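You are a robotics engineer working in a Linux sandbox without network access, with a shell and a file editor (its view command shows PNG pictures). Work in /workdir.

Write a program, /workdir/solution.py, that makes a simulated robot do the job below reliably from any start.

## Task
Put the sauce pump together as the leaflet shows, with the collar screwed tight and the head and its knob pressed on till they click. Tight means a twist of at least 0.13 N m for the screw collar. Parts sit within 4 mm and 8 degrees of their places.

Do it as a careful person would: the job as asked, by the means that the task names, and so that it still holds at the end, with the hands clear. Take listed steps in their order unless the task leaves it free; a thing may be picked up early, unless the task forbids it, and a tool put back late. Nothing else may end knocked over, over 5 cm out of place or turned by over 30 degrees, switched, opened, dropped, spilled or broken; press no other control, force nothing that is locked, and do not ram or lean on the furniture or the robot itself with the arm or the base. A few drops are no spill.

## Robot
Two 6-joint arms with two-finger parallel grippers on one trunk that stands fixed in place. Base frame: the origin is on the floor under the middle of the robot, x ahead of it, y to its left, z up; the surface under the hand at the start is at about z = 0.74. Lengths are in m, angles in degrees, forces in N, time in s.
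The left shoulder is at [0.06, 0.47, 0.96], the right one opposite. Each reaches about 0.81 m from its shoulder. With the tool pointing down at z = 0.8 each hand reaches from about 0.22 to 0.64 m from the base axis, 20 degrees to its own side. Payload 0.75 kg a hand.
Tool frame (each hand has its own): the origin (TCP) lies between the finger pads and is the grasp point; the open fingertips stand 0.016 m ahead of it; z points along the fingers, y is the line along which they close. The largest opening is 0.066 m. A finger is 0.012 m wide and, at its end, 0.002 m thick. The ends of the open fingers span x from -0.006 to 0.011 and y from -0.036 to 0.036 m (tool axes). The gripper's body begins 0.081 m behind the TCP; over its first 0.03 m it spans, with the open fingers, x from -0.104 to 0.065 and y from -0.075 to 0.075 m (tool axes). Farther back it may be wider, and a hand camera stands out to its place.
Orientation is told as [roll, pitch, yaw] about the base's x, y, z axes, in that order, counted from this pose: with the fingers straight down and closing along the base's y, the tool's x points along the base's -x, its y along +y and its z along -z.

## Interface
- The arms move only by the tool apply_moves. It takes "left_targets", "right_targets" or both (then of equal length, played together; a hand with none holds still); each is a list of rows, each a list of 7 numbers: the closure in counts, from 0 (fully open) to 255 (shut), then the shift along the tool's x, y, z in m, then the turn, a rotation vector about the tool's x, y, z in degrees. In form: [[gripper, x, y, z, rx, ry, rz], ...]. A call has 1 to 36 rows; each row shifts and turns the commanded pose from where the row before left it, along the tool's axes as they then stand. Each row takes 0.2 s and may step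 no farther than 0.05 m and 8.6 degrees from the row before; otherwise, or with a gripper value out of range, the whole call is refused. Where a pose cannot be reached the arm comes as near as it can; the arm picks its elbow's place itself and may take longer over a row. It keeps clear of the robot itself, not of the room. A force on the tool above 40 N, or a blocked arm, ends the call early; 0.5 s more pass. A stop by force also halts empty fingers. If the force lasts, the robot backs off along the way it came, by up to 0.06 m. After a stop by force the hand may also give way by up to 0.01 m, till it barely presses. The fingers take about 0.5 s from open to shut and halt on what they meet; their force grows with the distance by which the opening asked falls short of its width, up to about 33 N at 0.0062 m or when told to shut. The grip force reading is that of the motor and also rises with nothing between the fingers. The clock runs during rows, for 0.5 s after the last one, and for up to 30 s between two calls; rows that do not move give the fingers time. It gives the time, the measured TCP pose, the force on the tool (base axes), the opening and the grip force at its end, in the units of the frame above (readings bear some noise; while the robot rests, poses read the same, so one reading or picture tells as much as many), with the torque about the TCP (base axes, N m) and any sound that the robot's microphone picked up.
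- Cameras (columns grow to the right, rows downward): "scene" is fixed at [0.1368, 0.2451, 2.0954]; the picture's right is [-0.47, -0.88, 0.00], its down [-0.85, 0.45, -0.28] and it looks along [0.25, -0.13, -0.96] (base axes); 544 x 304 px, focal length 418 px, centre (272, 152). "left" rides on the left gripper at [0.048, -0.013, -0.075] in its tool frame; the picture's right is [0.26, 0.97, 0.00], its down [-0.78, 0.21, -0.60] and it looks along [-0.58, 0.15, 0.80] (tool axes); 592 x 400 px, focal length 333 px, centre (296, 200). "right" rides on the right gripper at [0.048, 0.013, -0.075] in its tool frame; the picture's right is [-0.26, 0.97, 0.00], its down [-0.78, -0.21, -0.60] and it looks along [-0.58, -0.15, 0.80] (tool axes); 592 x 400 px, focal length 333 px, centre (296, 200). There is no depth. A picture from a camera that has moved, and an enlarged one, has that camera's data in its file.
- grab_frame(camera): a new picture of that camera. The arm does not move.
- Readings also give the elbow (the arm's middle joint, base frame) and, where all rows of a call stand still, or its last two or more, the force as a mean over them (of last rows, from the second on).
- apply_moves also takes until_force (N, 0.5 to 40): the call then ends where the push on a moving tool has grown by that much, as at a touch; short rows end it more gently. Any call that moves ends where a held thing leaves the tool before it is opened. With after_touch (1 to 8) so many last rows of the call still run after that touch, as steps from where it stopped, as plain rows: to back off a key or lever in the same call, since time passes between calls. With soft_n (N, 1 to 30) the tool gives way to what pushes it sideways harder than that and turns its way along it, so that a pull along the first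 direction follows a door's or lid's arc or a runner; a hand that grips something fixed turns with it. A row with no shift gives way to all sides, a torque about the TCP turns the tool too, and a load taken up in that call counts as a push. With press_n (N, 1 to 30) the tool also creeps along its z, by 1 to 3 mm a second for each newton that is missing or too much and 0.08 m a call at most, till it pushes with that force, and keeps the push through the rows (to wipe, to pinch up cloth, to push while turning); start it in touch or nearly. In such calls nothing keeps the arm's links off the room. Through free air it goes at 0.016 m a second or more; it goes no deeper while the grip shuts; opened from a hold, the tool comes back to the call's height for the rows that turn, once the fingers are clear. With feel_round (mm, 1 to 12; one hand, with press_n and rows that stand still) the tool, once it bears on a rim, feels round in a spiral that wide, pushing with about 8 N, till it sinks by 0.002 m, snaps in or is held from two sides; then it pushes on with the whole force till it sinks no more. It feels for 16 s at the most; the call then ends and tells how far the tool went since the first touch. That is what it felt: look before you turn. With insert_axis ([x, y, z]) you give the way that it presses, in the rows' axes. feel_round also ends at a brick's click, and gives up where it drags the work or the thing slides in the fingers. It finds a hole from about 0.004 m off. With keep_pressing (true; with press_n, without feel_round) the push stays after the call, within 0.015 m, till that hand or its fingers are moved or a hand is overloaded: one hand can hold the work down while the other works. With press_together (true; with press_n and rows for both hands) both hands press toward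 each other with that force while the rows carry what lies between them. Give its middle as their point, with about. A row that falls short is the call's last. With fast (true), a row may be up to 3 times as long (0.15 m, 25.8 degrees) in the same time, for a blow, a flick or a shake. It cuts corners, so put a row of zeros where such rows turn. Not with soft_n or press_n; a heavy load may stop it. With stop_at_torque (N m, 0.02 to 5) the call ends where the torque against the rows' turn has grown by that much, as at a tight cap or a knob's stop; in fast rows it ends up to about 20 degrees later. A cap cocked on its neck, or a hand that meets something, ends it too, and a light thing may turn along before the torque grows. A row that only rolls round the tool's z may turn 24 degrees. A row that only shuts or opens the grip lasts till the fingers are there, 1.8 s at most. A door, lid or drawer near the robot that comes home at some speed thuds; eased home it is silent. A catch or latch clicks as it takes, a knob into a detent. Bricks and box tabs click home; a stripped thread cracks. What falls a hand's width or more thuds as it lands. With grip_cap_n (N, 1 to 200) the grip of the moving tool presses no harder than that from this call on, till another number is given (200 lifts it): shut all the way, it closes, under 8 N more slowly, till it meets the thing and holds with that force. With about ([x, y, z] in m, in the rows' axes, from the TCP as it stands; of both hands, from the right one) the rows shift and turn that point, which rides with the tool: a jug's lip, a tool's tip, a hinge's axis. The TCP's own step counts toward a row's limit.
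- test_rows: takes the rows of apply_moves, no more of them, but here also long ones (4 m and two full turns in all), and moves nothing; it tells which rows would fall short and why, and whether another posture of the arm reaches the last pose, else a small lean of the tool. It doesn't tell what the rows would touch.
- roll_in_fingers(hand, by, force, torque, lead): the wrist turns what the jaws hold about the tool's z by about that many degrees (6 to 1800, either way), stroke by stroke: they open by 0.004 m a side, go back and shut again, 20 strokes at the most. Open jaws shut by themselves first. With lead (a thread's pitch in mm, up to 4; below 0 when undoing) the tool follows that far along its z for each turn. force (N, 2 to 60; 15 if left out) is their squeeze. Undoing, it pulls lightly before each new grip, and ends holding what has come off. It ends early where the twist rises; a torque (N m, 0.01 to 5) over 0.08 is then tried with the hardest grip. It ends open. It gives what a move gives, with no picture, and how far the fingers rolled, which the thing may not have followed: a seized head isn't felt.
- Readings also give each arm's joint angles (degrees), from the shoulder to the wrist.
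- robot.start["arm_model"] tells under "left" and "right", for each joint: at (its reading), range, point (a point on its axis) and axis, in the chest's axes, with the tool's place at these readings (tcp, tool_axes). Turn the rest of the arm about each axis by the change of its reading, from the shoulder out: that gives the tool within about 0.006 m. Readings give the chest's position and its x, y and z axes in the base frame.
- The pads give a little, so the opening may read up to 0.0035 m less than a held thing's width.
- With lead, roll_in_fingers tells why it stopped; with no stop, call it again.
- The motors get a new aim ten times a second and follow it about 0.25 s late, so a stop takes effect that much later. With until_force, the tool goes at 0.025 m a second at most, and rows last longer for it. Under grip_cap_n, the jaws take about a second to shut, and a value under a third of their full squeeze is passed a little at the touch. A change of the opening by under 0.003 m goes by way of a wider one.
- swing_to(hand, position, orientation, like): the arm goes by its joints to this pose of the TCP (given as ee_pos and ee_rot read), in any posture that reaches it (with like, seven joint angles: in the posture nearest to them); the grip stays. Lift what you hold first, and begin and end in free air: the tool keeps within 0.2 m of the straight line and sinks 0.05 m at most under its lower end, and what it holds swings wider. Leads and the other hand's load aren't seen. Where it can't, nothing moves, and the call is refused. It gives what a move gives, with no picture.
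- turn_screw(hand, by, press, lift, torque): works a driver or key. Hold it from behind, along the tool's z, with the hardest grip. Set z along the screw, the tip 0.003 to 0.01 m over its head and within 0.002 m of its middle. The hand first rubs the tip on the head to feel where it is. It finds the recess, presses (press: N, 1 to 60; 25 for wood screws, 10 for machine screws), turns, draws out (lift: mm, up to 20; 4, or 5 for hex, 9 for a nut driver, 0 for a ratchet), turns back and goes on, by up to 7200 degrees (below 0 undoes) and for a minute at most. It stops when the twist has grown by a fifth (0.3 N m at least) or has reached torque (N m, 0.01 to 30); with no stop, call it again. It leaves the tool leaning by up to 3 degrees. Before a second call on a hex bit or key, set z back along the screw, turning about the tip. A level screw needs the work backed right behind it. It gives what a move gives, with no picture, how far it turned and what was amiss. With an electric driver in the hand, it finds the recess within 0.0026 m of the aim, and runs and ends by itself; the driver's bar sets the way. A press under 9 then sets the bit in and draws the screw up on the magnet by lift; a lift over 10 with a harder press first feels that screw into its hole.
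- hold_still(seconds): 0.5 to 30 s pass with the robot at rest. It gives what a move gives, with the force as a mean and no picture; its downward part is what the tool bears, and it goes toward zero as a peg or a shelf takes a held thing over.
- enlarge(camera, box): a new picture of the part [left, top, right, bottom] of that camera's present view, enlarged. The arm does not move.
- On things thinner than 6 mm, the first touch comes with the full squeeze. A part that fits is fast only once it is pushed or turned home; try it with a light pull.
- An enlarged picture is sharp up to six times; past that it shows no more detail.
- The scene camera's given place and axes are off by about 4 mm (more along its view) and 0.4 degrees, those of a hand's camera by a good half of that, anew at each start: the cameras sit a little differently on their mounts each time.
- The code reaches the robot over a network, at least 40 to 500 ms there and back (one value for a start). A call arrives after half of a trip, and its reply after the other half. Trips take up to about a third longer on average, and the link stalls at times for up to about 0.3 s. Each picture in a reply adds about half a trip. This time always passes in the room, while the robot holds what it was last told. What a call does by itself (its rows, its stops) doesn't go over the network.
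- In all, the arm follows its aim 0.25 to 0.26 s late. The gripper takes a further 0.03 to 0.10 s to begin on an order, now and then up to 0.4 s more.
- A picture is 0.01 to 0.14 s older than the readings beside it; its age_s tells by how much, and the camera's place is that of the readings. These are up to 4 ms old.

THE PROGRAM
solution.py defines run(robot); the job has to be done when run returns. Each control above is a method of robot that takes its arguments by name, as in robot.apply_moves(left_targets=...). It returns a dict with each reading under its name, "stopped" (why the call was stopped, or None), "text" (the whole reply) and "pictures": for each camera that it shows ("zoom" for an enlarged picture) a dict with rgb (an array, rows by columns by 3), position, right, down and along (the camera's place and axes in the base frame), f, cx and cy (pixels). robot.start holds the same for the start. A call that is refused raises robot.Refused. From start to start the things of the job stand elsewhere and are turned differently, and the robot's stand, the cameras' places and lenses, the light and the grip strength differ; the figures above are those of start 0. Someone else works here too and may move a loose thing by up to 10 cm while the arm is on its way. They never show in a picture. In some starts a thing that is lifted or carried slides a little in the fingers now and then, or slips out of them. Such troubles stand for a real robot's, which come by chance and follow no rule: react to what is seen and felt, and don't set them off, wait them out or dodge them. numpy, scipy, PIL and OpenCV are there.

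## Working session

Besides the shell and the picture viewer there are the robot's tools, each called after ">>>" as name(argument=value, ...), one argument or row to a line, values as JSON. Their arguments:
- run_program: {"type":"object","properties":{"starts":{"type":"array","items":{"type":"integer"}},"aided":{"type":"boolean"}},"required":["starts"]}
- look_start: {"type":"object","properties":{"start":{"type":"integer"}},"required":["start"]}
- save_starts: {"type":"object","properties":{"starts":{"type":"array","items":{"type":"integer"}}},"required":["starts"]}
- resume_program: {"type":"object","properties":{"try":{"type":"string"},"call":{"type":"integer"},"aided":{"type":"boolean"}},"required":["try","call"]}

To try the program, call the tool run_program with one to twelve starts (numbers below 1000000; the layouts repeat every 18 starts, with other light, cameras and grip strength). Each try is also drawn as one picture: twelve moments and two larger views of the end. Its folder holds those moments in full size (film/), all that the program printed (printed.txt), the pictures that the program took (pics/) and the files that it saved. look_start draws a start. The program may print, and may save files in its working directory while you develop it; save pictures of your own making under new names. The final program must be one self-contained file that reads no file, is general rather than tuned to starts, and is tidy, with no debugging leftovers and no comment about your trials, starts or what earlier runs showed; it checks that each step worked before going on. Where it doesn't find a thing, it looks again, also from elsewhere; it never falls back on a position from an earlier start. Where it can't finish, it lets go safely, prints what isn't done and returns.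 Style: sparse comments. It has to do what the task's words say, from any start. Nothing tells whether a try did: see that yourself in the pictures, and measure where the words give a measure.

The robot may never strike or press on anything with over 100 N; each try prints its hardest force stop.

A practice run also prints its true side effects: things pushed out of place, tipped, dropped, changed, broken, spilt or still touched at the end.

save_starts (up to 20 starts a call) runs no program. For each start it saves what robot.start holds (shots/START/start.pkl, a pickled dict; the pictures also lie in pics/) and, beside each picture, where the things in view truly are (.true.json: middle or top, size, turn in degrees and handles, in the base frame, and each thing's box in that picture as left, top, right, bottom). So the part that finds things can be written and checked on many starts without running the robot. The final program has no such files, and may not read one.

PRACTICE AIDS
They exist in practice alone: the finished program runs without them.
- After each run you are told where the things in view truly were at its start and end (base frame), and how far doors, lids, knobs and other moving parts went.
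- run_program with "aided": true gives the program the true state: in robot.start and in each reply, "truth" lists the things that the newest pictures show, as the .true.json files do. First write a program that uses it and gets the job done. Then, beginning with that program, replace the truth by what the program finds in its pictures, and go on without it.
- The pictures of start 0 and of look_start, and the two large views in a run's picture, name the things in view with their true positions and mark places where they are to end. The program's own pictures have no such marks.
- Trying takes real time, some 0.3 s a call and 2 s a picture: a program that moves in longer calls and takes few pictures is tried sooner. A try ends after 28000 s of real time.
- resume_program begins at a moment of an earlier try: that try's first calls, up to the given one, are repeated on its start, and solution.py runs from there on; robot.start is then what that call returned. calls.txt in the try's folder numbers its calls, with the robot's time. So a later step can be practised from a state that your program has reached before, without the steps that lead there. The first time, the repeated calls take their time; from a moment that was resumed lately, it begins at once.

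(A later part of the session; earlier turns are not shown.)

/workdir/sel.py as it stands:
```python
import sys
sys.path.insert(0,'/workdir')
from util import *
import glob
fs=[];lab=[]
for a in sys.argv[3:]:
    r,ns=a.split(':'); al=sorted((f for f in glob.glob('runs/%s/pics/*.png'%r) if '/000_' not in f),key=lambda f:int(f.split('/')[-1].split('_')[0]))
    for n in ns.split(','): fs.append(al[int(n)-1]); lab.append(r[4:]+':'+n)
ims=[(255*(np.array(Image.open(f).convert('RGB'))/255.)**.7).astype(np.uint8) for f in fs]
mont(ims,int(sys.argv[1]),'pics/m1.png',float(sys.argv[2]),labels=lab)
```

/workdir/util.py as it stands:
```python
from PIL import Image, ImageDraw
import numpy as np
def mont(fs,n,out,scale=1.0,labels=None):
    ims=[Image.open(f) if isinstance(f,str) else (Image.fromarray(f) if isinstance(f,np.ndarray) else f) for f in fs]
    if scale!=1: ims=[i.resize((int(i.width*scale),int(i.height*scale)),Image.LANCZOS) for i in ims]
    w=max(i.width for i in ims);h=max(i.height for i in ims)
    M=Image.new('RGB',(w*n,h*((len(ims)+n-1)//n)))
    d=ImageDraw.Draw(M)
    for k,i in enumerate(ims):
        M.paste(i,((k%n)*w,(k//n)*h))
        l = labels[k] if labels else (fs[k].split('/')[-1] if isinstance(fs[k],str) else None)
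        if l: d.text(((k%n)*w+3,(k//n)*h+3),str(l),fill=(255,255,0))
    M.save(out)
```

```bash
cd /workdir && cut -c1-170 runs/031_start0/dbg.txt | grep -v "in hand\|sight"
```

```text
[11 p9] survey cro(0.9 -8.9 -0.2) kno(1.7 -10.3 0.1) bal(-1.2 -8.8 -0.0) col(0.3 -8.9 -0.1) bar(1.4 -8.6 -0.0) plu(0.1 -8.9 -0.0) hea(2.1 -8.9 -0.0) spr(0.1 -9.8 0.0)
[25 p16] cal left [0.23 0.15] [-0.1 -0.2  0.6 -0.3 -1.4 -1.6]
[40 p23] cal right [0.3  0.39] [ 1.8 -0.6  0.8 -5.4  0.7 -0.3]
[50 p25]  grasp barrel tilt 37 cost 2.1 gap 29.9 [35. 51. 44.  1. 47.  7.]
[58 p28]  measure [0.79 0.67] tip (0.0 1.9 18.7) mid (0.6 2.3 128.7) t0.8 true (1.0 2.0 129.0) t1
[67 p30]  measure [0.82 0.63] tip (0.7 0.4 6.3) mid (0.3 0.5 116.3) t0.4 true (0.0 1.0 116.0) t0
[68 p30]  enter True (0.7 0.4 6.3) (0.6 -1.0 -3.8) 
[69 p30]  lowered barrel (0.8 -0.1 -0.3) [0.9, 1.1, 2.7]  sep 51
[75 p31] CHECK barrel True 0.83 high -0.0 true (0.0 0.0 18.0) t0 crock 0.68 err(0.5 -9.0 -0.3) tilt 0/0
[84 p33]  grasp ball tilt 27 cost 1.1 gap 14.6 [  7.  31.  98.  33.  37. -66.]
[92 p36]  measure [0.93 0.66 0.76] tip (-0.9 -0.6 22.6) mid (-1.4 -0.7 86.6) t0.2 true (-1.0 0.0 86.0) t2
[96 p38]  measure [0.91 0.8  0.76] tip (-0.0 -2.1 5.7) mid (-0.3 -2.3 69.7) t0.2 true (0.0 -1.0 69.0) t3
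[96 p38]  lowered ball (-0.5 -1.8 2.6) [-2.2, 2.3, -1.1]  sep 52
[102 p39] CHECK ball True [0.74 0.95] high 0.0 true (0.0 0.0 -24.0) t48 crock 0.60 err(1.0 -9.3 -0.3) tilt 0/0
[111 p41]  grasp spring tilt 32 cost 0.1 gap 21.9 [64. 47. 62.  0. 38. 10.]
[119 p44]  measure [0.74 0.66 0.76] tip (4.2 3.6 18.5) mid (4.1 4.0 104.5) t0.8 true (3.0 5.0 105.0) t1
[126 p46]  measure [0.82 0.74 0.76] tip (-1.4 1.9 10.0) mid (-1.8 2.0 96.0) t0.2 true (-1.0 2.0 96.0) t1
[133 p48]  measure [0.83 0.71 0.77] tip (0.4 0.7 7.0) mid (-0.1 0.8 93.0) t0.4 true (0.0 1.0 93.0) t0
[134 p48]  enter True (0.4 0.7 7.0) (0.5 -1.1 -9.4) 
[135 p48]  lowered spring (-0.4 1.1 -2.3) [5.4, 6.3, -0.1]  sep 50
[140 p48]   LACK 9
[141 p49] CHECK spring True [0.76 0.93] high 0.0 true (-1.0 1.0 4.0) t0 crock 0.67 err(1.0 -9.4 -0.4) tilt 0/0
[153 p51]  grasp plunger tilt 32 cost 0.9 gap 10.2 [ 19.  24.  96.  29.  37. -51.]
[161 p54]  measure [0.83 0.69 0.77] tip (-2.3 2.1 19.3) mid (-2.2 1.0 125.3) t1.1 true (-2.0 1.0 125.0) t1
[166 p56]  measure [0.88 0.7  0.73] tip (2.3 -0.9 3.5) mid (1.6 -1.1 109.5) t0.3 true (0.0 -2.0 111.0) t0
[171 p58]  measure [0.89 0.72 0.74] tip (0.6 -0.8 7.2) mid (0.1 -1.2 113.2) t0.3 true (-2.0 -3.0 114.0) t0
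[172 p58]  enter True (0.6 -0.8 7.2) (0.9 1.5 -5.0) 
[173 p58]  lowered plunger (0.3 1.8 -3.6) [4.9, -4.6, 1.6]  sep 51
[179 p59] CHECK plunger True 0.65 high -0.5 true (-1.0 0.0 84.0) t0 crock 0.65 err(1.4 -9.2 -0.5) tilt 0/0
[188 p61]  grasp collar tilt 32 cost 2.4 gap 55.5 [ 25.  38.  86.  37.  40. -69.]
[196 p64]  measure [0.81 0.71 0.81] tip (-1.7 -0.2 22.6) mid (-1.5 0.1 93.6) t0.4 true (-1.0 0.0 93.0) t0
[200 p66]  measure [0.83 0.39 0.84] tip (0.6 -0.5 3.9) mid (0.5 -0.2 74.9) t0.1 true (1.0 -1.0 75.0) t0
[201 p66]  enter True (0.6 -0.5 3.9) (0.7 1.1 -7.9) 
[206 p66]  lowered collar (1.1 -1.4 5.6) [5.4, -5.7, 15.2]  sep 50
[212 p67] CHECK collar True 0.74 high -1.7 true (0.0 0.0 67.0) t0 crock 0.69 err(1.6 -9.4 -0.5) tilt 0/0
[212 p67]  turn right [45. 89.  2.]
[214 p67]   LACK 7
[219 p68]  stroke 0.77 high 8.3 turned 87 gap 56.4 m 0.06  err(1.0 -9.7 -0.2) tilt 0/0 [0.505, 0.01, 0.87] -90.0
[226 p69]  stroke 0.77 high 7.4 turned 174 gap 56.2 m 0.14  err(1.0 -9.8 -0.1) tilt 0/0 [0.505, 0.01, 0.869] -90.0
[233 p70]  stroke 0.77 high 6.7 turned 261 gap 55.9 m 0.11  err(0.7 -9.9 0.2) tilt 0/0 [0.505, 0.01, 0.868] -90.0
[240 p71]  stroke 0.75 high 5.6 turned 347 gap 55.8 m 0.14  err(1.0 -9.2 0.1) tilt 0/0 [0.505, 0.009, 0.867] -91.0
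[247 p72]  stroke 0.77 high 4.6 turned 433 gap 56.0 m 0.12  err(0.8 -10.1 0.1) tilt 0/0 [0.505, 0.009, 0.866] -91.0
[254 p73]  stroke 0.79 high 3.6 turned 520 gap 56.0 m 0.03  err(0.8 -9.3 0.1) tilt 0/0 [0.505, 0.008, 0.865] -91.0
[261 p74]  stroke 0.79 high 2.5 turned 607 gap 56.1 m 0.13  err(1.3 -9.3 -0.0) tilt 0/0 [0.504, 0.008, 0.864] -91.0
[268 p75]  stroke 0.74 high 1.6 turned 693 gap 55.8 m 0.12  err(1.3 -9.7 0.1) tilt 0/0 [0.504, 0.008, 0.863] -91.0
[275 p76]  stroke 0.76 high 0.6 turned 781 gap 55.8 m 0.24  err(2.4 -3.9 0.1) tilt 0/0 [0.503, 0.002, 0.862] -99.0
[282 p77]  stroke 0.62 high 0.1 turned 870 gap 55.9 m 0.29  err(1.5 -0.5 -0.4) tilt 0/0 [0.503, -0.007, 0.862] -112.0
[289 p78]  stroke 0.32 high -1.1 turned 960 gap 51.2 m 0.42  err(15.7 10.7 -5.6) tilt 0/4 [0.488, -0.022, 0.866] -144.0
trouble: the collar is not where it was
[295 p79]   LACK 13
[304 p88] survey cro(1.0 -8.9 -0.5) kno(1.7 -10.3 0.1) hea(2.1 -8.9 -0.0) bar(1.6 -7.4 -0.2) plu(1.3 -9.3 -1.3) col(2.3 -7.3 -1.6)
[304 p88]  turn left [ 45.   2. -85.]
[306 p88]   LACK 13
[311 p89]  stroke 0.77 high -0.2 turned 87 gap 57.8 m 0.11  err(1.2 -9.3 -0.7) tilt 0/0 [0.494, -0.028, 0.862] -142.0
[318 p90]  stroke 0.79 high -0.2 turned 174 gap 57.6 m 0.37  err(1.3 -10.2 -0.7) tilt 0/0 [0.494, -0.027, 0.862] -144.0
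[325 p91]  stroke 0.79 high -0.1 turned 262 gap 55.5 m 0.36  err(12.0 -12.3 -0.6) tilt 0/0 [0.483, -0.024, 0.862] -159.0
trouble: the collar is not where it was
[332 p92]   LACK 12
[341 p101] survey cro(0.8 -9.2 -0.5) kno(1.7 -10.3 0.1) hea(2.1 -8.9 -0.0) bar(-9.5 -3.8 -0.2) plu(1.2 -9.7 -1.3) col(2.2 -7.7 -0.6)
[341 p101]  turn left [ 45.   1. -86.]
[343 p101]   LACK 12
[348 p102]  stroke 0.77 high -0.2 turned 89 gap 54.6 m 0.27  err(14.1 -12.4 -0.7) tilt 0/0 [0.47, -0.021, 0.862] -176.0
trouble: the collar is not where it was
[355 p103]   LACK 12
[364 p112] survey cro(0.9 -8.9 -0.5) kno(1.7 -10.3 0.1) hea(2.1 -8.9 -0.0) bar(-22.4 -1.5 -0.2) plu(1.3 -9.4 -1.3) col(2.3 -7.4 -0.7)
[364 p112]  turn left [ 45.   7. -80.]
[366 p112]   LACK 12
[371 p113]  stroke 0.78 high -0.2 turned 87 gap 56.5 m 0.43  err(2.3 -9.4 -0.7) tilt 0/0 [0.469, -0.022, 0.862] -177.0
[378 p114]  stroke 0.78 high -0.1 turned 176 gap 53.0 m 0.33  err(19.9 -14.2 -0.6) tilt 0/0 [0.451, -0.017, 0.862] 159.0
trouble: the collar is not where it was
not done: the collar is not where it was
END calls 382 pics 115 real 1565 cpu 134
```

```bash
cd /workdir && for k in 2 3 6; do echo == $k; cut -c1-150 runs/031_start$k/dbg.txt | grep -v "in hand\|sight\|cal \|survey\|lowered ball"; done
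```

```text
== 2
[49 p23]  grasp barrel tilt 90 cost 5.0 gap 29.7 [ 54.  15. 119.   0.  48.  48.]
[57 p26]  measure [0.75 0.65] tip (0.8 2.8 15.0) mid (-0.4 1.6 125.0) t1.7 true (0.0 2.0 124.0) t1
[70 p28]  measure [0.66 0.61] tip (1.7 1.2 4.3) mid (1.1 0.9 114.3) t0.6 true (2.0 1.0 113.0) t0
[79 p30]  measure [0.71 0.61] tip (1.1 1.0 5.1) mid (1.0 0.1 115.1) t1.0 true (2.0 0.0 114.0) t1
[86 p32]  measure [0.65 0.63] tip (1.3 1.4 4.8) mid (1.1 0.2 114.8) t1.3 true (2.0 0.0 114.0) t1
[91 p34]  measure [0.65 0.62] tip (1.4 0.7 4.9) mid (1.0 -0.6 114.8) t1.5 true (2.0 -1.0 114.0) t1
[94 p36]  measure [0.66 0.62] tip (1.9 0.1 5.9) mid (1.4 -1.3 115.9) t1.5 true (2.0 -1.0 115.0) t1
[103 p36]  enter True (0.4 0.1 4.1) (-0.9 0.4 -3.5) 
[104 p36]  lowered barrel (-0.9 0.2 0.7) [-5.0, 2.5, 4.6]  sep 47
[110 p37] CHECK barrel True 0.71 high 0.4 true (0.0 1.0 18.0) t0 crock 0.67 err(3.3 2.9 -0.2) tilt 0/0
[112 p37]   LACK 7
[120 p39]  grasp ball tilt 37 cost 2.1 gap 14.1 [ 11.  49.  67.  37.  58. -91.]
[128 p42]  measure [0.88 0.63 0.72] tip (1.3 1.1 23.6) mid (0.7 1.0 87.6) t0.3 true (2.0 1.0 87.0) t2
[132 p44]  measure [0.86 0.76 0.68] tip (1.3 1.1 4.5) mid (0.8 0.9 68.5) t0.1 true (2.0 2.0 68.0) t2
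   [134] {'heard': 'thud, thud'}
[138 p45] CHECK ball True [0.74 0.79] high 0.0 true (0.0 1.0 -24.0) t152 crock 0.62 err(3.2 2.9 -0.3) tilt 0/0
[148 p47]  grasp spring tilt 27 cost 0.3 gap 22.1 [35. 39. 75. -0. 39. -9.]
[156 p50]  measure [0.74 0.63 0.77] tip (-2.2 -0.1 12.3) mid (-2.3 -0.4 98.3) t0.7 true (-2.0 0.0 99.0) t1
[163 p52]  measure [0.82 0.7  0.78] tip (0.3 0.7 3.2) mid (-0.0 0.6 89.2) t0.3 true (1.0 0.0 90.0) t1
[168 p52]  enter True (0.6 -0.7 4.3) (-1.6 0.5 -8.4) 
[169 p52]  lowered spring (-0.6 0.6 -2.8) [0.9, -1.3, 1.6]  sep 52
[175 p53] CHECK spring True [0.79 0.48] high 0.0 true (1.0 1.0 4.0) t0 crock 0.62 err(3.0 3.1 -0.3) tilt 0/0
[186 p55]  grasp plunger tilt 32 cost 0.8 gap 10.8 [ 19.  25.  96.  29.  40. -65.]
[194 p58]  measure [0.78 0.67 0.74] tip (-1.7 5.0 15.9) mid (-1.4 4.0 121.9) t1.2 true (-1.0 4.0 122.0) t1
[205 p60]  measure [0.87 0.71 0.72] tip (3.9 2.1 -1.7) mid (3.1 1.7 104.3) t0.4 true (1.0 1.0 106.0) t0
[212 p62]  measure [0.86 0.69 0.72] tip (1.8 0.5 3.2) mid (1.3 0.6 109.2) t0.2 true (-1.0 0.0 111.0) t0
[219 p64]  measure [0.87 0.67 0.71] tip (1.5 0.4 4.7) mid (0.8 0.4 110.7) t0.3 true (-2.0 0.0 113.0) t0
[224 p64]  enter True (0.2 -0.0 4.3) (-1.4 2.6 -13.1) 
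[225 p64]  lowered plunger (0.3 -0.1 3.2) [7.1, -6.3, 0.1]  sep 51
[231 p65] CHECK plunger False 0.34 high 19.9 true (0.0 -1.0 84.0) t0 crock 0.56 err(2.8 2.9 -0.4) tilt 0/0
trouble: the plunger is not where it was
trouble: the plunger is nowhere to be seen
trouble: the plunger is nowhere to be seen
trouble: the plunger is nowhere to be seen
not done: the plunger is nowhere to be seen
END calls 310 pics 112 real 1348 cpu 275
== 3
[54 p25]  grasp barrel tilt 37 cost 3.0 gap 29.6 [ 20.  28.  87. -29.  37.  47.]
[62 p28]  measure [0.74 0.65] tip (1.0 -1.9 18.1) mid (0.8 -2.2 128.1) t0.4 true (1.0 -3.0 128.0) t0
[67 p30]  measure [0.81 0.62] tip (1.3 -0.6 3.6) mid (0.9 -0.7 113.6) t0.3 true (0.0 -1.0 114.0) t0
[73 p30]  enter True (1.1 -1.0 7.6) (0.7 1.8 -10.0) 
[74 p30]  lowered barrel (2.0 -0.2 -0.7) [2.1, -1.5, 4.4]  sep 51
[80 p31] CHECK barrel True 0.7 high 0.4 true (0.0 -1.0 18.0) t0 crock 0.63 err(-4.0 1.7 -0.2) tilt 0/0
[89 p33]  grasp ball tilt 37 cost 1.8 gap 14.5 [ 41.  39.  87. -45.  53.  97.]
[95 p34]   LACK 9
[97 p36]  measure [0.91 0.6  0.73] tip (-0.4 -0.2 24.9) mid (-0.9 -0.4 88.9) t0.3 true (0.0 0.0 89.0) t62
[101 p38]  measure [0.89 0.78 0.71] tip (0.8 -1.7 6.8) mid (0.4 -2.1 70.8) t0.2 true (1.0 -1.0 71.0) t62
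[107 p39] CHECK ball True [0.74 0.96] high 0.0 true (0.0 -1.0 -24.0) t95 crock 0.58 err(-3.9 1.7 -0.2) tilt 0/0
[116 p41]  grasp spring tilt 41 cost 2.1 gap 21.9 [ 54.  32.  96. -38.  77. 129.]
[124 p44]  measure [0.81 0.6  0.75] tip (1.1 0.3 21.6) mid (0.3 -0.4 107.6) t1.1 true (1.0 0.0 108.0) t1
[131 p46]  measure [0.87 0.7  0.74] tip (-0.1 0.1 6.3) mid (-0.7 -0.2 92.3) t0.3 true (0.0 0.0 93.0) t0
[134 p46]  enter True (0.6 0.1 5.0) (-0.2 0.9 -6.6) 
[135 p46]  lowered spring (0.3 -1.9 -0.3) [2.3, -1.3, 1.6]  sep 52
[140 p46]   LACK 13
[141 p47] CHECK spring True [0.78 0.96] high 0.0 true (0.0 -1.0 4.0) t0 crock 0.60 err(-3.8 1.8 -0.3) tilt 0/0
[151 p49]  grasp plunger tilt 42 cost 1.3 gap 10.6 [ 31.  30.  90. -47.  36.  71.]
[159 p52]  measure [0.79 0.65 0.72] tip (-1.1 1.2 24.7) mid (-1.7 0.3 130.7) t0.7 true (-2.0 0.0 130.0) t1
[168 p54]  measure [0.76 0.65 0.74] tip (-1.1 0.3 5.5) mid (-1.6 -0.0 111.5) t0.1 true (-2.0 0.0 112.0) t0
[173 p56]  measure [0.7  0.65 0.71] tip (1.1 4.1 3.7) mid (-0.0 2.5 109.7) t1.7 true (-1.0 -1.0 111.0) t0
[180 p58]  measure [0.72 0.66 0.7 ] tip (0.6 1.9 4.5) mid (-0.5 0.3 110.5) t1.8 true (-2.0 -4.0 114.0) t1
[185 p60]  measure [0.73 0.67 0.71] tip (-0.9 -1.5 5.1) mid (-1.2 -0.2 111.1) t1.9 true (-3.0 -6.0 115.0) t1
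[191 p62]  measure [0.74 0.67 0.7 ] tip (-0.7 -0.7 4.6) mid (-1.0 0.7 110.6) t1.9 true (-3.0 -6.0 114.0) t1
[193 p62]  enter True (0.3 -1.0 3.9) (0.3 0.3 -3.9) 
[197 p62]  lowered plunger (3.1 -3.9 30.5) [0.6, 0.8, 21.3]  sep 51
trouble: the plunger is stuck 30 mm above its seat
trouble: the plunger does not show in the fingers
[237 p86]  measure [0.43 0.65 0.71] tip (-4.6 -2.7 23.6) mid (-4.5 -2.2 129.6) t1.0 true (-5.0 -8.0 132.0) t1
[244 p88]  measure [0.77 0.7  0.62] tip (4.5 -4.0 4.1) mid (2.9 -6.1 110.0) t2.6 true (-1.0 -8.0 114.0) t2
[253 p90]  measure [0.73 0.69 0.68] tip (-0.4 -0.0 6.0) mid (0.5 0.1 111.9) t1.5 true (-6.0 -3.0 117.0) t1
[255 p90]  enter True (0.5 -0.6 5.6) (-0.1 -0.4 -5.5) 
[259 p90]  lowered plunger (0.9 -3.6 30.3) [0.9, 0.1, 21.6]  sep 51
trouble: the plunger is stuck 30 mm above its seat
[279 p102]  measure [0.44 0.64 0.72] tip (-7.5 -0.0 25.1) mid (-8.7 1.0 131.0) t1.8 true (-9.0 -6.0 134.0) t1
[284 p104]  measure [0.76 0.7  0.62] tip (5.2 -4.5 5.4) mid (3.7 -6.0 111.4) t2.0 true (-1.0 -8.0 116.0) t1
[289 p106]  measure [0.72 0.65 0.67] tip (0.0 -0.4 6.5) mid (-0.6 -0.7 112.5) t0.2 true (-5.0 -3.0 117.0) t1
[290 p106]  enter True (0.0 -0.4 6.5) (-1.2 -0.5 -4.9) 
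[294 p106]  lowered plunger (2.0 -4.7 29.6) [-0.1, -0.4, 20.1]  sep 51
trouble: the plunger is stuck 30 mm above its seat
not done: the plunger is stuck 30 mm above its seat
END calls 294 pics 106 real 1022 cpu 108
== 6
[53 p24]  grasp barrel tilt 33 cost 3.0 gap 30.0 [ 28.   8. 116. -38.  40.  72.]
[61 p27]  measure [0.79 0.65] tip (1.5 2.1 16.5) mid (1.2 1.2 126.5) t1.0 true (1.0 1.0 126.0) t1
[72 p29]  measure [0.83 0.58] tip (0.2 0.2 4.6) mid (-0.2 0.0 114.6) t0.5 true (-1.0 -1.0 114.0) t0
[76 p29]  enter True (1.2 -0.8 4.5) (-0.5 2.0 -11.3) 
[77 p29]  lowered barrel (1.5 0.1 0.6) [1.0, -1.3, 2.6]  sep 52
[83 p30] CHECK barrel True 0.62 high 0.4 true (0.0 0.0 18.0) t0 crock 0.63 err(-14.1 4.8 -0.2) tilt 0/0
[93 p32]  grasp ball tilt 27 cost 1.0 gap 14.1 [ 44.  34.  93. -31.  39.  65.]
[101 p35]  measure [0.94 0.61 0.51] tip (-1.1 2.1 19.9) mid (-1.7 1.8 83.9) t0.5 true (1.0 3.0 83.0) t1
[106 p37]  measure [0.94 0.67 0.29] tip (-0.8 -0.7 4.9) mid (-1.6 -0.7 68.9) t0.3 true (1.0 1.0 68.0) t1
   [108] {'heard': 'thud'}
[112 p38] CHECK ball True [0.75 0.29] high 0.0 true (0.0 0.0 -24.0) t166 crock 0.58 err(-13.9 4.3 -0.2) tilt 0/0
[124 p41]  grasp spring tilt 33 cost 0.1 gap 21.1 [58. 41. 72.  2. 43. 16.]
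[132 p44]  measure [0.67 0.63 0.74] tip (4.2 1.3 19.2) mid (-0.7 -2.5 104.7) t11.2 true (0.0 -3.0 106.0) t9
trouble: the right arm does not reach
[154 p53]  set down spring [ 0.4405 -0.106   0.75  ]
[156 p54] CHECK spring True [0.48 0.49] high 0.0 true (-51.0 -124.0 -24.0) t0 crock 0.62 err(-14.2 3.3 -0.3) tilt 0/0
[166 p56]  grasp plunger tilt 32 cost 0.8 gap 10.3 [ 18.  23.  98.  29.  36. -54.]
[174 p59]  measure [0.85 0.67 0.8 ] tip (-0.1 2.2 22.4) mid (-0.2 2.0 128.4) t0.5 true (0.0 2.0 128.0) t1
[180 p61]  measure [0.9  0.71 0.78] tip (1.3 0.6 6.1) mid (0.6 0.6 112.1) t0.3 true (0.0 0.0 112.0) t0
[185 p61]  enter False (0.7 -0.9 4.2) (-0.0 0.0 -2.5) 
[192 p63]  measure [0.9  0.76 0.77] tip (0.8 0.2 4.9) mid (-0.1 0.5 110.8) t0.6 true (-1.0 1.0 111.0) t0
[196 p63]  enter True (0.3 -0.1 4.8) (-0.4 1.3 -10.8) 
[197 p63]  lowered plunger (-0.1 -0.9 -0.2) [5.0, -4.6, 0.2]  sep 50
[203 p64] CHECK plunger False 0.14 high 0.0 true (-2.0 2.0 34.0) t3 crock 0.61 err(-14.2 4.7 -0.3) tilt 0/0
trouble: the plunger is nowhere to be seen
trouble: the plunger is nowhere to be seen
trouble: the plunger is nowhere to be seen
trouble: the plunger is nowhere to be seen
not done: the plunger is nowhere to be seen
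END calls 308 pics 128 real 1380 cpu 356
```

```bash
cd /workdir && grep -l stop_at_torque x*.py e*.py | tail -2; grep -n -B12 -A8 stop_at_torque $(grep -l stop_at_torque x[0-9]*.py | tail -1) | cut -c1-220 | head -60
```

```text
x4.py
1-def run(robot):
2-    robot,L,R=setup(robot); a=L
3-    try:
4-        a.grip=255; a.swing(a.q); a.fingers(.066,4); robot.grab_frame(camera='right'); print(robot.T('collar'))
5-        g=np.array([.507,.009,.868]); f=a.facing(g); T=35; S=45
6-        Rr=tilted(f,T); a.line(g-Rr[:,2]*.004+[0,0,.012],Rr)
7-        last=f; tight=0
8-        for k in range(12):
9-            g=np.array([.506,.01,.870-.001*min(k,9)]); cap,down=6,4
10-            Rr=tilted(f+S,T)
11-            a.follow(arc(a,g+[0,0,.012],last,f+S,T,step=8)+a.straight(g-Rr[:,2]*.004,Rr,.005,(g-Rr[:,2]*.004+[0,0,.012],Rr)))
12-            a.fingers(0,2,grip_cap_n=cap); g0=(a.gap,a.reply['left_gripper_force'],a.reply['left_moment'])
13:            s=a.follow(arc(a,g,f+S,f-S,T,dz=-.001,step=6 if k<7 else 2.6),force=np.array([0,0,-down]),stop_at_torque=.17)
14-            m=a.reply['left_moment']
15-            print(k,g0,s,'az %.1f'%wrap(heading(a.R[:,2])-f),mm(a.p+a.R[:,2]*.004-g),a.gap,m,a.reply['left_wrist_force'],a.reply['time'])
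16-            if s: print(a.reply['text'])
17-            a.fingers(.066,2); a.line(a.p+[0,0,.012]); last=heading(a.R[:,2])
18-            if k in (3,7,8,9,10,11): robot.grab_frame(camera='left'); print('     ',robot.T('collar'),robot.T('crock'),len(robot.log))
19-            if k>7 and (s or m[2]>.25): break
20-        a.line(a.p-a.R[:,2]*.05+[0,0,.03]); park(a); print(len(robot.log))
21-    finally: robot.save()
```

```bash
cd /workdir && grep "in hand" runs/031_start3/dbg.txt | sed -n 7,14p | cut -c1-100; python3 sel.py 4 0.55 031_start3:50,51,52,53,54,55,56,57,58,61,62 031_start2:59,60,63,65 031_start0:57
```

```text
[159 p52]   in hand [0.43 0.44] (0.1 1.5 0.3) 0.3
[168 p54]   in hand [0.37 0.36] (1.0 0.7 0.6) 0.1
[173 p56]   in hand [0.36 0.38] (1.8 2.2 -0.4) 1.5
[180 p58]   in hand [0.43 0.4 ] (1.6 0.8 -0.4) 0.4
[185 p60]   in hand [0.41 0.41] (0.2 1.7 -0.5) 3.4
[191 p62]   in hand [0.42 0.42] (0.4 0.0 0.5) 0.1
[237 p86]   in hand [0.15 0.26] (-1.2 -1.0 -3.8) 1.0
[244 p88]   in hand [0.03 0.39] (-3.9 -0.8 5.4) 2.7
```

View /workdir/pics/m1.png

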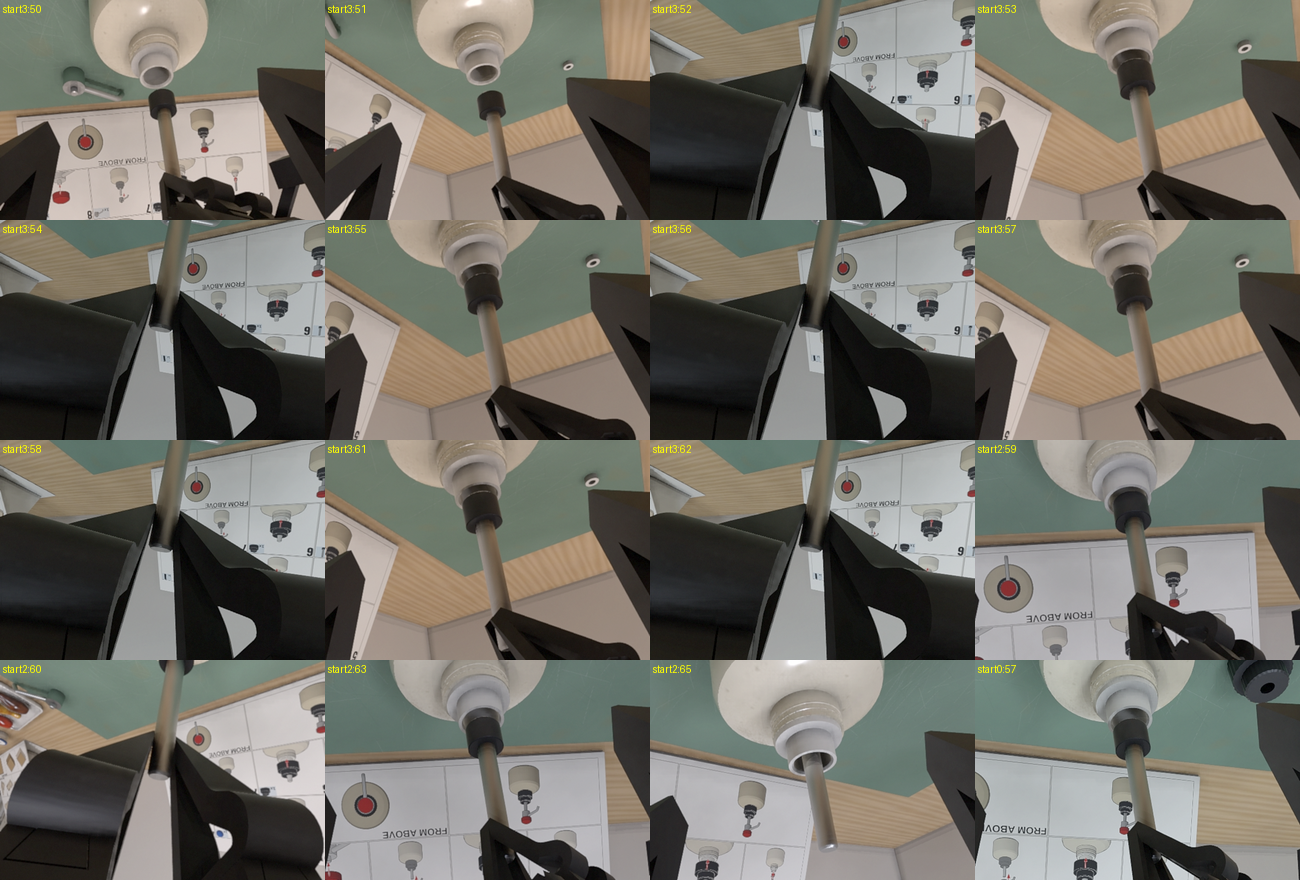

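```bash
cd /workdir && wc src/*.py && cat src/a_core.py
```

```text
  349  1954 14768 src/a_core.py
  145  1059  7219 src/b_vision.py
  274  1788 13172 src/c_shapes.py
   79   489  3692 src/d_calib.py
   23   109  1220 src/dbg.py
  159   969  8109 src/e_find.py
  175  1223  9158 src/f_plan.py
  624  3513 31140 src/g_job.py
   60   212  3881 src/zdebug.py
 1888 11316 92359 total
"""Puts the sauce pump together: barrel, ball, spring, plunger, collar, head, knob."""
from itertools import product

import cv2
import numpy as np
from scipy.optimize import least_squares
from scipy.spatial import ConvexHull
from scipy.spatial.transform import Rotation

UP = np.array([0.0, 0.0, 1.0])
TABLE_Z = 0.74
BOARD_Z = 0.75
BOARD_HALF = np.array([0.159, 0.379])


class Trouble(Exception):
    """A step did not work; it may be tried again."""


def norm(v):
    return np.linalg.norm(v, axis=-1)


def unit(v):
    v = np.asarray(v, float)
    return v / np.maximum(norm(v), 1e-12)[..., None]


def wrap(deg):
    return (deg + 180) % 360 - 180


def heading(v):
    return np.degrees(np.arctan2(v[1], v[0]))


def angle(a, b):
    return np.degrees(np.arccos(np.clip(unit(a) @ unit(b), -1, 1)))


def rot(vec):
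    return cv2.Rodrigues(np.asarray(vec, float))[0]


def rotvec(R):
    return Rotation.from_matrix(R).as_rotvec()


def spin(axis, deg):
    return rot(np.eye(3)[axis] * np.radians(deg))


def grid(half, step, axes):
    ticks = np.arange(-round(half / step), round(half / step) + 1) * step
    return np.stack(np.meshgrid(*[ticks] * len(axes)), -1).reshape(-1, len(axes)) @ np.array(axes, float)


# ---------------------------------------------------------------- kinematics

DOWN = np.diag([-1.0, 1.0, -1.0])
FLANGE = np.array([[0.0, 0, 1], [0, 1, 0], [-1, 0, 0]])
UPPER, FORE, HAND, BEND = np.hypot(0.3, 0.06), 0.3, 0.2, np.arctan2(0.06, 0.3)
STIFFNESS = np.radians([43, 265, 227, 10, 37, 10.4])
JOINT_LOW = np.array([-100, -60, 26, -160, 9, -165])
JOINT_HIGH = np.array([130, 66, 160, 160, 116, 165])
OPENING = 0.066


def shoulder(side):
    return np.array([0.06, 0.47 * side, 0.96])


def tilted(azimuth, tilt):
    """Tool axes with the fingers raised by tilt from straight down, pointing toward azimuth."""
    return spin(2, azimuth) @ spin(1, -tilt) @ DOWN


def forward(side, q):
    """Tool position and axes, and a point on and the direction of each joint's axis."""
    a = spin(2, -side * q[0])
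    b = a @ spin(1, q[1])
    c = b @ spin(1, q[2] - 90)
    d = c @ spin(0, -side * q[3])
    e = d @ spin(1, q[4])
    f = e @ spin(0, -side * q[5])
    base = shoulder(side)
    elbow = base + b @ [0.06, 0, 0.3]
    wrist = elbow + FORE * c[:, 0]
    points = np.array([base, base, elbow, wrist, wrist, wrist])
    axes = np.array([-side * UP, a[:, 1], a[:, 1], -side * c[:, 0], d[:, 1], -side * e[:, 0]])
    return wrist + HAND * f[:, 0], f @ FLANGE, points, axes


def inverse(side, p, R):
    w = p - HAND * R[:, 2] - shoulder(side)
    c = (w @ w - UPPER ** 2 - FORE ** 2) / (2 * UPPER * FORE)
    if abs(c) > 1:
        return None
    e = np.arccos(c)
    lean = np.arctan2(norm(w[:2]), w[2]) - np.arctan2(FORE * np.sin(e), UPPER + FORE * np.cos(e))
    q1, q2 = np.degrees([lean - BEND, e + BEND])
    m = (spin(2, heading(w)) @ spin(1, q1 + q2 - 90)).T @ R @ FLANGE.T
    q3, q4, q5 = np.degrees([np.arctan2(m[1, 0], -m[2, 0]), np.arccos(np.clip(m[0, 0], -1, 1)),
                             np.arctan2(m[0, 1], m[0, 2])])
    return np.array([-side * heading(w), q1, q2, -side * q3, q4, -side * q5])


def allowed(q):
    return q is not None and (q > JOINT_LOW).all() and (q < JOINT_HIGH).all()


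def closure(gap):
    return int(np.clip(round(255 * (1 - gap / OPENING)), 0, 255))


class Arm:
    """One arm, commanded by its joints, with its friction and its reading errors taken out."""

    def __init__(self, robot, name):
        self.robot, self.name = robot, name
        self.side = 1 if name == "left" else -1
        self.errors = np.zeros(18)
        self.lens_R = spin(2, -14.8 * self.side) @ np.array([[0, -0.802, -0.5973], [1, 0, 0], [0, -0.5973, 0.802]])
        self.lens_R = Rotation.from_matrix(self.lens_R).as_matrix()
        self.lens_p = np.array([0.045, -0.0127 * self.side, -0.075])
        self.mount_p, self.mount_R = self.lens_p, self.lens_R
        self.grip, self.aim, self.held, self.sounds = 0, None, None, ""
        self.way = np.zeros(6)
        self.bias = np.zeros((2, 6))
        self.read(robot.start)
        start = View(robot.start["pictures"][name], 1)
        self.told_p, self.told_R = (start.p - self.p) @ self.R, self.R.T @ start.R
        self.gain = None

    def read(self, reply):
        self.reply = reply
        self.gap = reply[self.name + "_finger_gap"]
        R = Rotation.from_euler("xyz", reply[self.name + "_ee_rot"], degrees=True).as_matrix() @ DOWN
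        self.set_reading(np.array(reply[self.name + "_ee_pos"]), R)

    def set_reading(self, p, R):
        q = inverse(self.side, p, R)
        self.q = np.delete(self.reply[self.name + "_joint angles"], 2) if q is None else q
        self.p, self.R = self.pose(self.q)

    def camera(self, q, errors=None):
        e = self.errors if errors is None else errors
        p, R = forward(self.side, q + e[:6])[:2]
        base, lean = shoulder(self.side), rot(np.radians(e[15:18]))
        p = base + lean @ (p + R @ (self.lens_p + e[6:9] / 1000) - base) + e[9:12] / 1000
        return p, lean @ R @ rot(np.radians(e[12:15])) @ self.lens_R

    def pose(self, q):
        p, R = self.camera(q)
        R = R @ self.mount_R.T
        return p - R @ self.mount_p, R

    def solve(self, p, R):
        e = self.errors
        base, lean = shoulder(self.side), rot(-np.radians(e[15:18]))
        F = lean @ R @ self.mount_R @ self.lens_R.T @ rot(-np.radians(e[12:15]))
        eye = base + lean @ (p + R @ self.mount_p - e[9:12] / 1000 - base)
        q = inverse(self.side, eye - F @ (self.lens_p + e[6:9] / 1000), F)
        return None if q is None else q - e[:6]

    def aim_for(self, q, way, force=None):
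        """The command under which joints that move the given way come to rest at q."""
        p, _, points, axes = forward(self.side, q)
        reach = norm(points[2:4, :2] - points[0, :2]) * np.sign([q[1] + 11.3, 1])
        load = 11.0 * reach[0] + 8.5 * reach[1] + 3.3 * (norm(p[:2] - points[0, :2]) - reach[1])
        low = np.array([-0.13, 0.05 * load, 0.15, -0.1, -0.2, -0.2]) + self.bias[0]
        high = np.array([0.11, 0.4 + 0.3 * load, 0.7, 0.25, 0.25, 0.2]) + self.bias[1]
        aim = q - (low + high) / 2 + way * (high - low) / 2
        if force is not None:
            aim = aim + (axes * np.cross(p - points, force)).sum(1) / STIFFNESS
        return aim

    def swing(self, q):
        aim = self.aim_for(q, np.zeros(6))
        p, R = forward(self.side, aim)[:2]
        rpy = Rotation.from_matrix(R @ DOWN).as_euler("xyz", degrees=True)
        try:
            self.read(self.robot.swing_to(hand=self.name, position=p.tolist(), orientation=rpy.tolist(),
                                          like=np.insert(aim, 2, 0).tolist()))
        except self.robot.Refused:
            raise Trouble("the %s arm finds no way" % self.name)
        self.aim, self.way = aim, np.zeros(6)
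        if self.reply["stopped"]:
            self.aim = self.q
        self.must(self.reply["stopped"])

    def play(self, aims, **options):
        """Runs through joint commands, one to a row. Returns why it stopped, or None."""
        rows = []
        p0, R0 = forward(self.side, self.aim)[:2]
        for aim in aims:
            p1, R1 = forward(self.side, aim)[:2]
            turn = rotvec(R0.T @ R1)
            n = int(max(norm(p1 - p0) / 0.045, np.degrees(norm(turn)) / 8)) + 1
            for k in range(n):
                shift = (R0 @ rot(turn * k / n)).T @ (p1 - p0) / n
                rows.append([self.grip] + shift.tolist() + np.degrees(turn / n).tolist())
            p0, R0 = p1, R1
        self.aim = aims[-1]
        for k in range(0, len(rows), 36):
            self.read(self.robot.apply_moves(**{self.name + "_targets": rows[k:k + 36]}, **options))
            self.sounds += str(self.reply.get("heard", ""))
            if self.reply["stopped"]:
                self.aim, self.way = self.q, np.zeros(6)
                return self.reply["stopped"]
            if any("out of reach" in key for key in self.reply):
                self.aim = self.q
                self.swing(self.q)
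                return "out of reach"
        return None

    def must(self, stop):
        if stop:
            raise Trouble("the %s arm stopped: %s" % (self.name, stop))

    def follow(self, path, force=None, **options):
        aims, last = [], self.q
        for q in path:
            self.way = np.clip(self.way + (q - last) / [0.04, 0.08, 0.06, 0.15, 0.12, 0.15], -1, 1)
            aims.append(self.aim_for(q, self.way, force))
            last = q
        return self.play(aims, **options)

    def straight(self, p, R, step=0.012, start=None):
        p0, R0 = (self.p, self.R) if start is None else start
        turn = rotvec(R @ R0.T)
        n = int(max(norm(p - p0) / step, np.degrees(norm(turn)) / 4)) + 1
        path = [self.solve(p0 + (p - p0) * k / n, rot(turn * k / n) @ R0) for k in range(1, n + 1)]
        if any(q is None for q in path):
            raise Trouble("the %s arm does not reach" % self.name)
        return path

    def line(self, p, R=None, step=0.012, **options):
        self.must(self.follow(self.straight(p, self.R if R is None else R, step), **options))

    def sweep(self, q, rise):
        """Joint path to q that starts and ends gently, with the shoulder raised by so much on the way."""
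        far = max(norm(self.pose(q)[0] - self.p) / 0.035, (abs(q - self.q) / [4, 4, 5, 9, 6, 9]).max())
        s = np.linspace(0, 1, int(far + rise / 2) + 4)
        path = self.q + (q - self.q) * (s * s * (3 - 2 * s))[:, None]
        path[:, 1] = np.maximum(path[:, 1] - rise * abs(np.sin(np.pi * s)) ** 1.5, JOINT_LOW[1])
        return path

    def stroke(self, p, R, tip=np.zeros(3)):
        """Brings the tool's point tip near p. The joints stick, so it comes down there from a short run-up."""
        q = self.solve(p - R @ tip, R)
        lower = self.solve(p - R @ tip - 0.01 * UP, R)
        if q is None or lower is None:
            raise Trouble("the %s arm does not reach" % self.name)
        way = np.where(lower - q < -0.02, -1.0, 1.0)
        back = way * [0.7, 3.5, 2.0, 1.3, 2.0, 1.3]
        for k in range(4):
            aim = self.aim_for(q, way)
            self.must(self.play([aim - back * s for s in (1, 1, 0.3, 0, 0)] + [self.aim_for(q, 0 * way)]))
            self.way = 0 * way
            self.bias[(way < 0).astype(int), range(6)] += np.clip(self.q - q, -0.6, 0.6) * 0.35
            self.bias = np.clip(self.bias, -0.7, 0.7)
            if norm(self.p + self.R @ tip - p) < 0.0022 + 0.0003 * k:
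                break

    def settle(self, p, tip=np.zeros(3), tol=0.0005):
        """Coaxes the tool's point tip over p, leaving the shoulder stuck where it is."""
        strain = np.zeros(6)
        for k in range(8):
            point = self.p + self.R @ tip
            if norm((p - point)[:2]) < tol * (1 + 0.08 * k):
                break
            _, _, points, axes = forward(self.side, self.q)
            slack = np.array([0.0002, 0.0002, 0.0012])
            J = np.radians(np.r_[(np.cross(axes, point - points) / slack).T, axes.T[:2] / np.radians(0.7),
                                 np.eye(6) / np.radians([0.4, 0.01, 0.6, 1, 1, 1])])
            step = np.linalg.lstsq(J, np.r_[(p - point) / slack, np.zeros(8)], rcond=None)[0]
            strain = 0.8 * strain + 0.6 * step
            aim = self.aim_for(self.q + step, np.zeros(6))
            self.must(self.play([aim + strain] * 3 + [aim]))

    def dip(self, depth):
        """Lowers the tool by the shoulder alone; friction keeps the other joints, and so the aim, as they are."""
        self.way = np.eye(6)[1]
        q = self.q + self.way * np.degrees(depth / norm((self.p - shoulder(self.side))[:2]))
        self.must(self.play([self.aim_for((self.q + q) / 2, self.way)] + [self.aim_for(q, self.way)] * 2))

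    def drift(self, p, depth):
        """How a point that rides with the tool moves in such a dip."""
        arm = p - shoulder(self.side)
        return depth * (unit(arm * [1, 1, 0]) * arm[2] / norm(arm[:2]) - UP)

    def rest(self):
        """Takes the strain off the joints, so that they stop creeping."""
        self.way = np.zeros(6)
        return self.play([self.aim_for(self.q, self.way)])

    def fingers(self, gap, rows=2, **options):
        self.grip = closure(gap)
        self.way = np.zeros(6)
        return self.play([self.aim_for(self.q, self.way)] * rows, **options)

    def facing(self, p):
        return heading(p - shoulder(self.side))

    def hand(self, pieces=6):
        return Hand(self.side, self.p, self.R, self.gap + 0.002 * (self.held is not None), pieces)

    def carried(self):
        return self.held.moved(self.p, self.R)

    def carry(self, thing):
        self.held = thing.moved(-self.p).moved(0, self.R.T)

    def look(self, target=None, size=None):
        """A picture from this hand, enlarged to show that size round the target if one is given."""
        if target is None:
            picture = self.robot.grab_frame(camera=self.name)["pictures"][self.name]
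        else:
            start = self.robot.start["pictures"][self.name]
            whole = np.array(start["rgb"].shape[1::-1])
            eye, R = self.camera(self.q)
            D = (target - eye) @ R
            span = whole * np.clip(start["f"] * size / D[2] / whole[1], 0.2, 1)
            corner = np.clip(whole / 2 + start["f"] * D[:2] / D[2] - span / 2, 0, whole - span)
            area = np.r_[corner, corner + span].astype(int).tolist()
            picture = self.robot.enlarge(camera=self.name, box=area)["pictures"]["zoom"]
        if self.gain is None:
            self.gain = colour_gain(picture["rgb"])
        view = View(picture, 1 if self.gain is None else self.gain)
        R = view.R @ self.told_R.T
        self.set_reading(view.p - R @ self.told_p, R)
        view.q, view.gap, view.hands = self.q, self.gap, [self.hand(2)]
        view.p, view.R = self.camera(self.q)
        view.doubt = np.array([1, 1, 0.8, 0.2, 0.2, 0.2])
        return view

    def viewpoint(self, target, far, tilt, turn, inward=0.3):
        """Joints that show the target from that far, turned so far off the arm's line; inward is toward the fingers."""
        R = tilted(self.facing(target) + self.side * turn, tilt)
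        q = self.solve(target - R @ (far * unit([-inward, 0.08 * self.side, 0.95]) + self.mount_p), R)
        return q if allowed(q) else None

    def covers(self, q, X):
        """Which points the camera shows from that posture, with the fingers open."""
        eye, R = self.camera(q)
        D = (X - eye) @ R
        framed = (abs(D[:, :2]) < D[:, 2:] * [0.82, 0.55]).all(1)
        return framed & ~Hand(self.side, *self.pose(q), OPENING, 2).hides(X, eye, 0.001)
```

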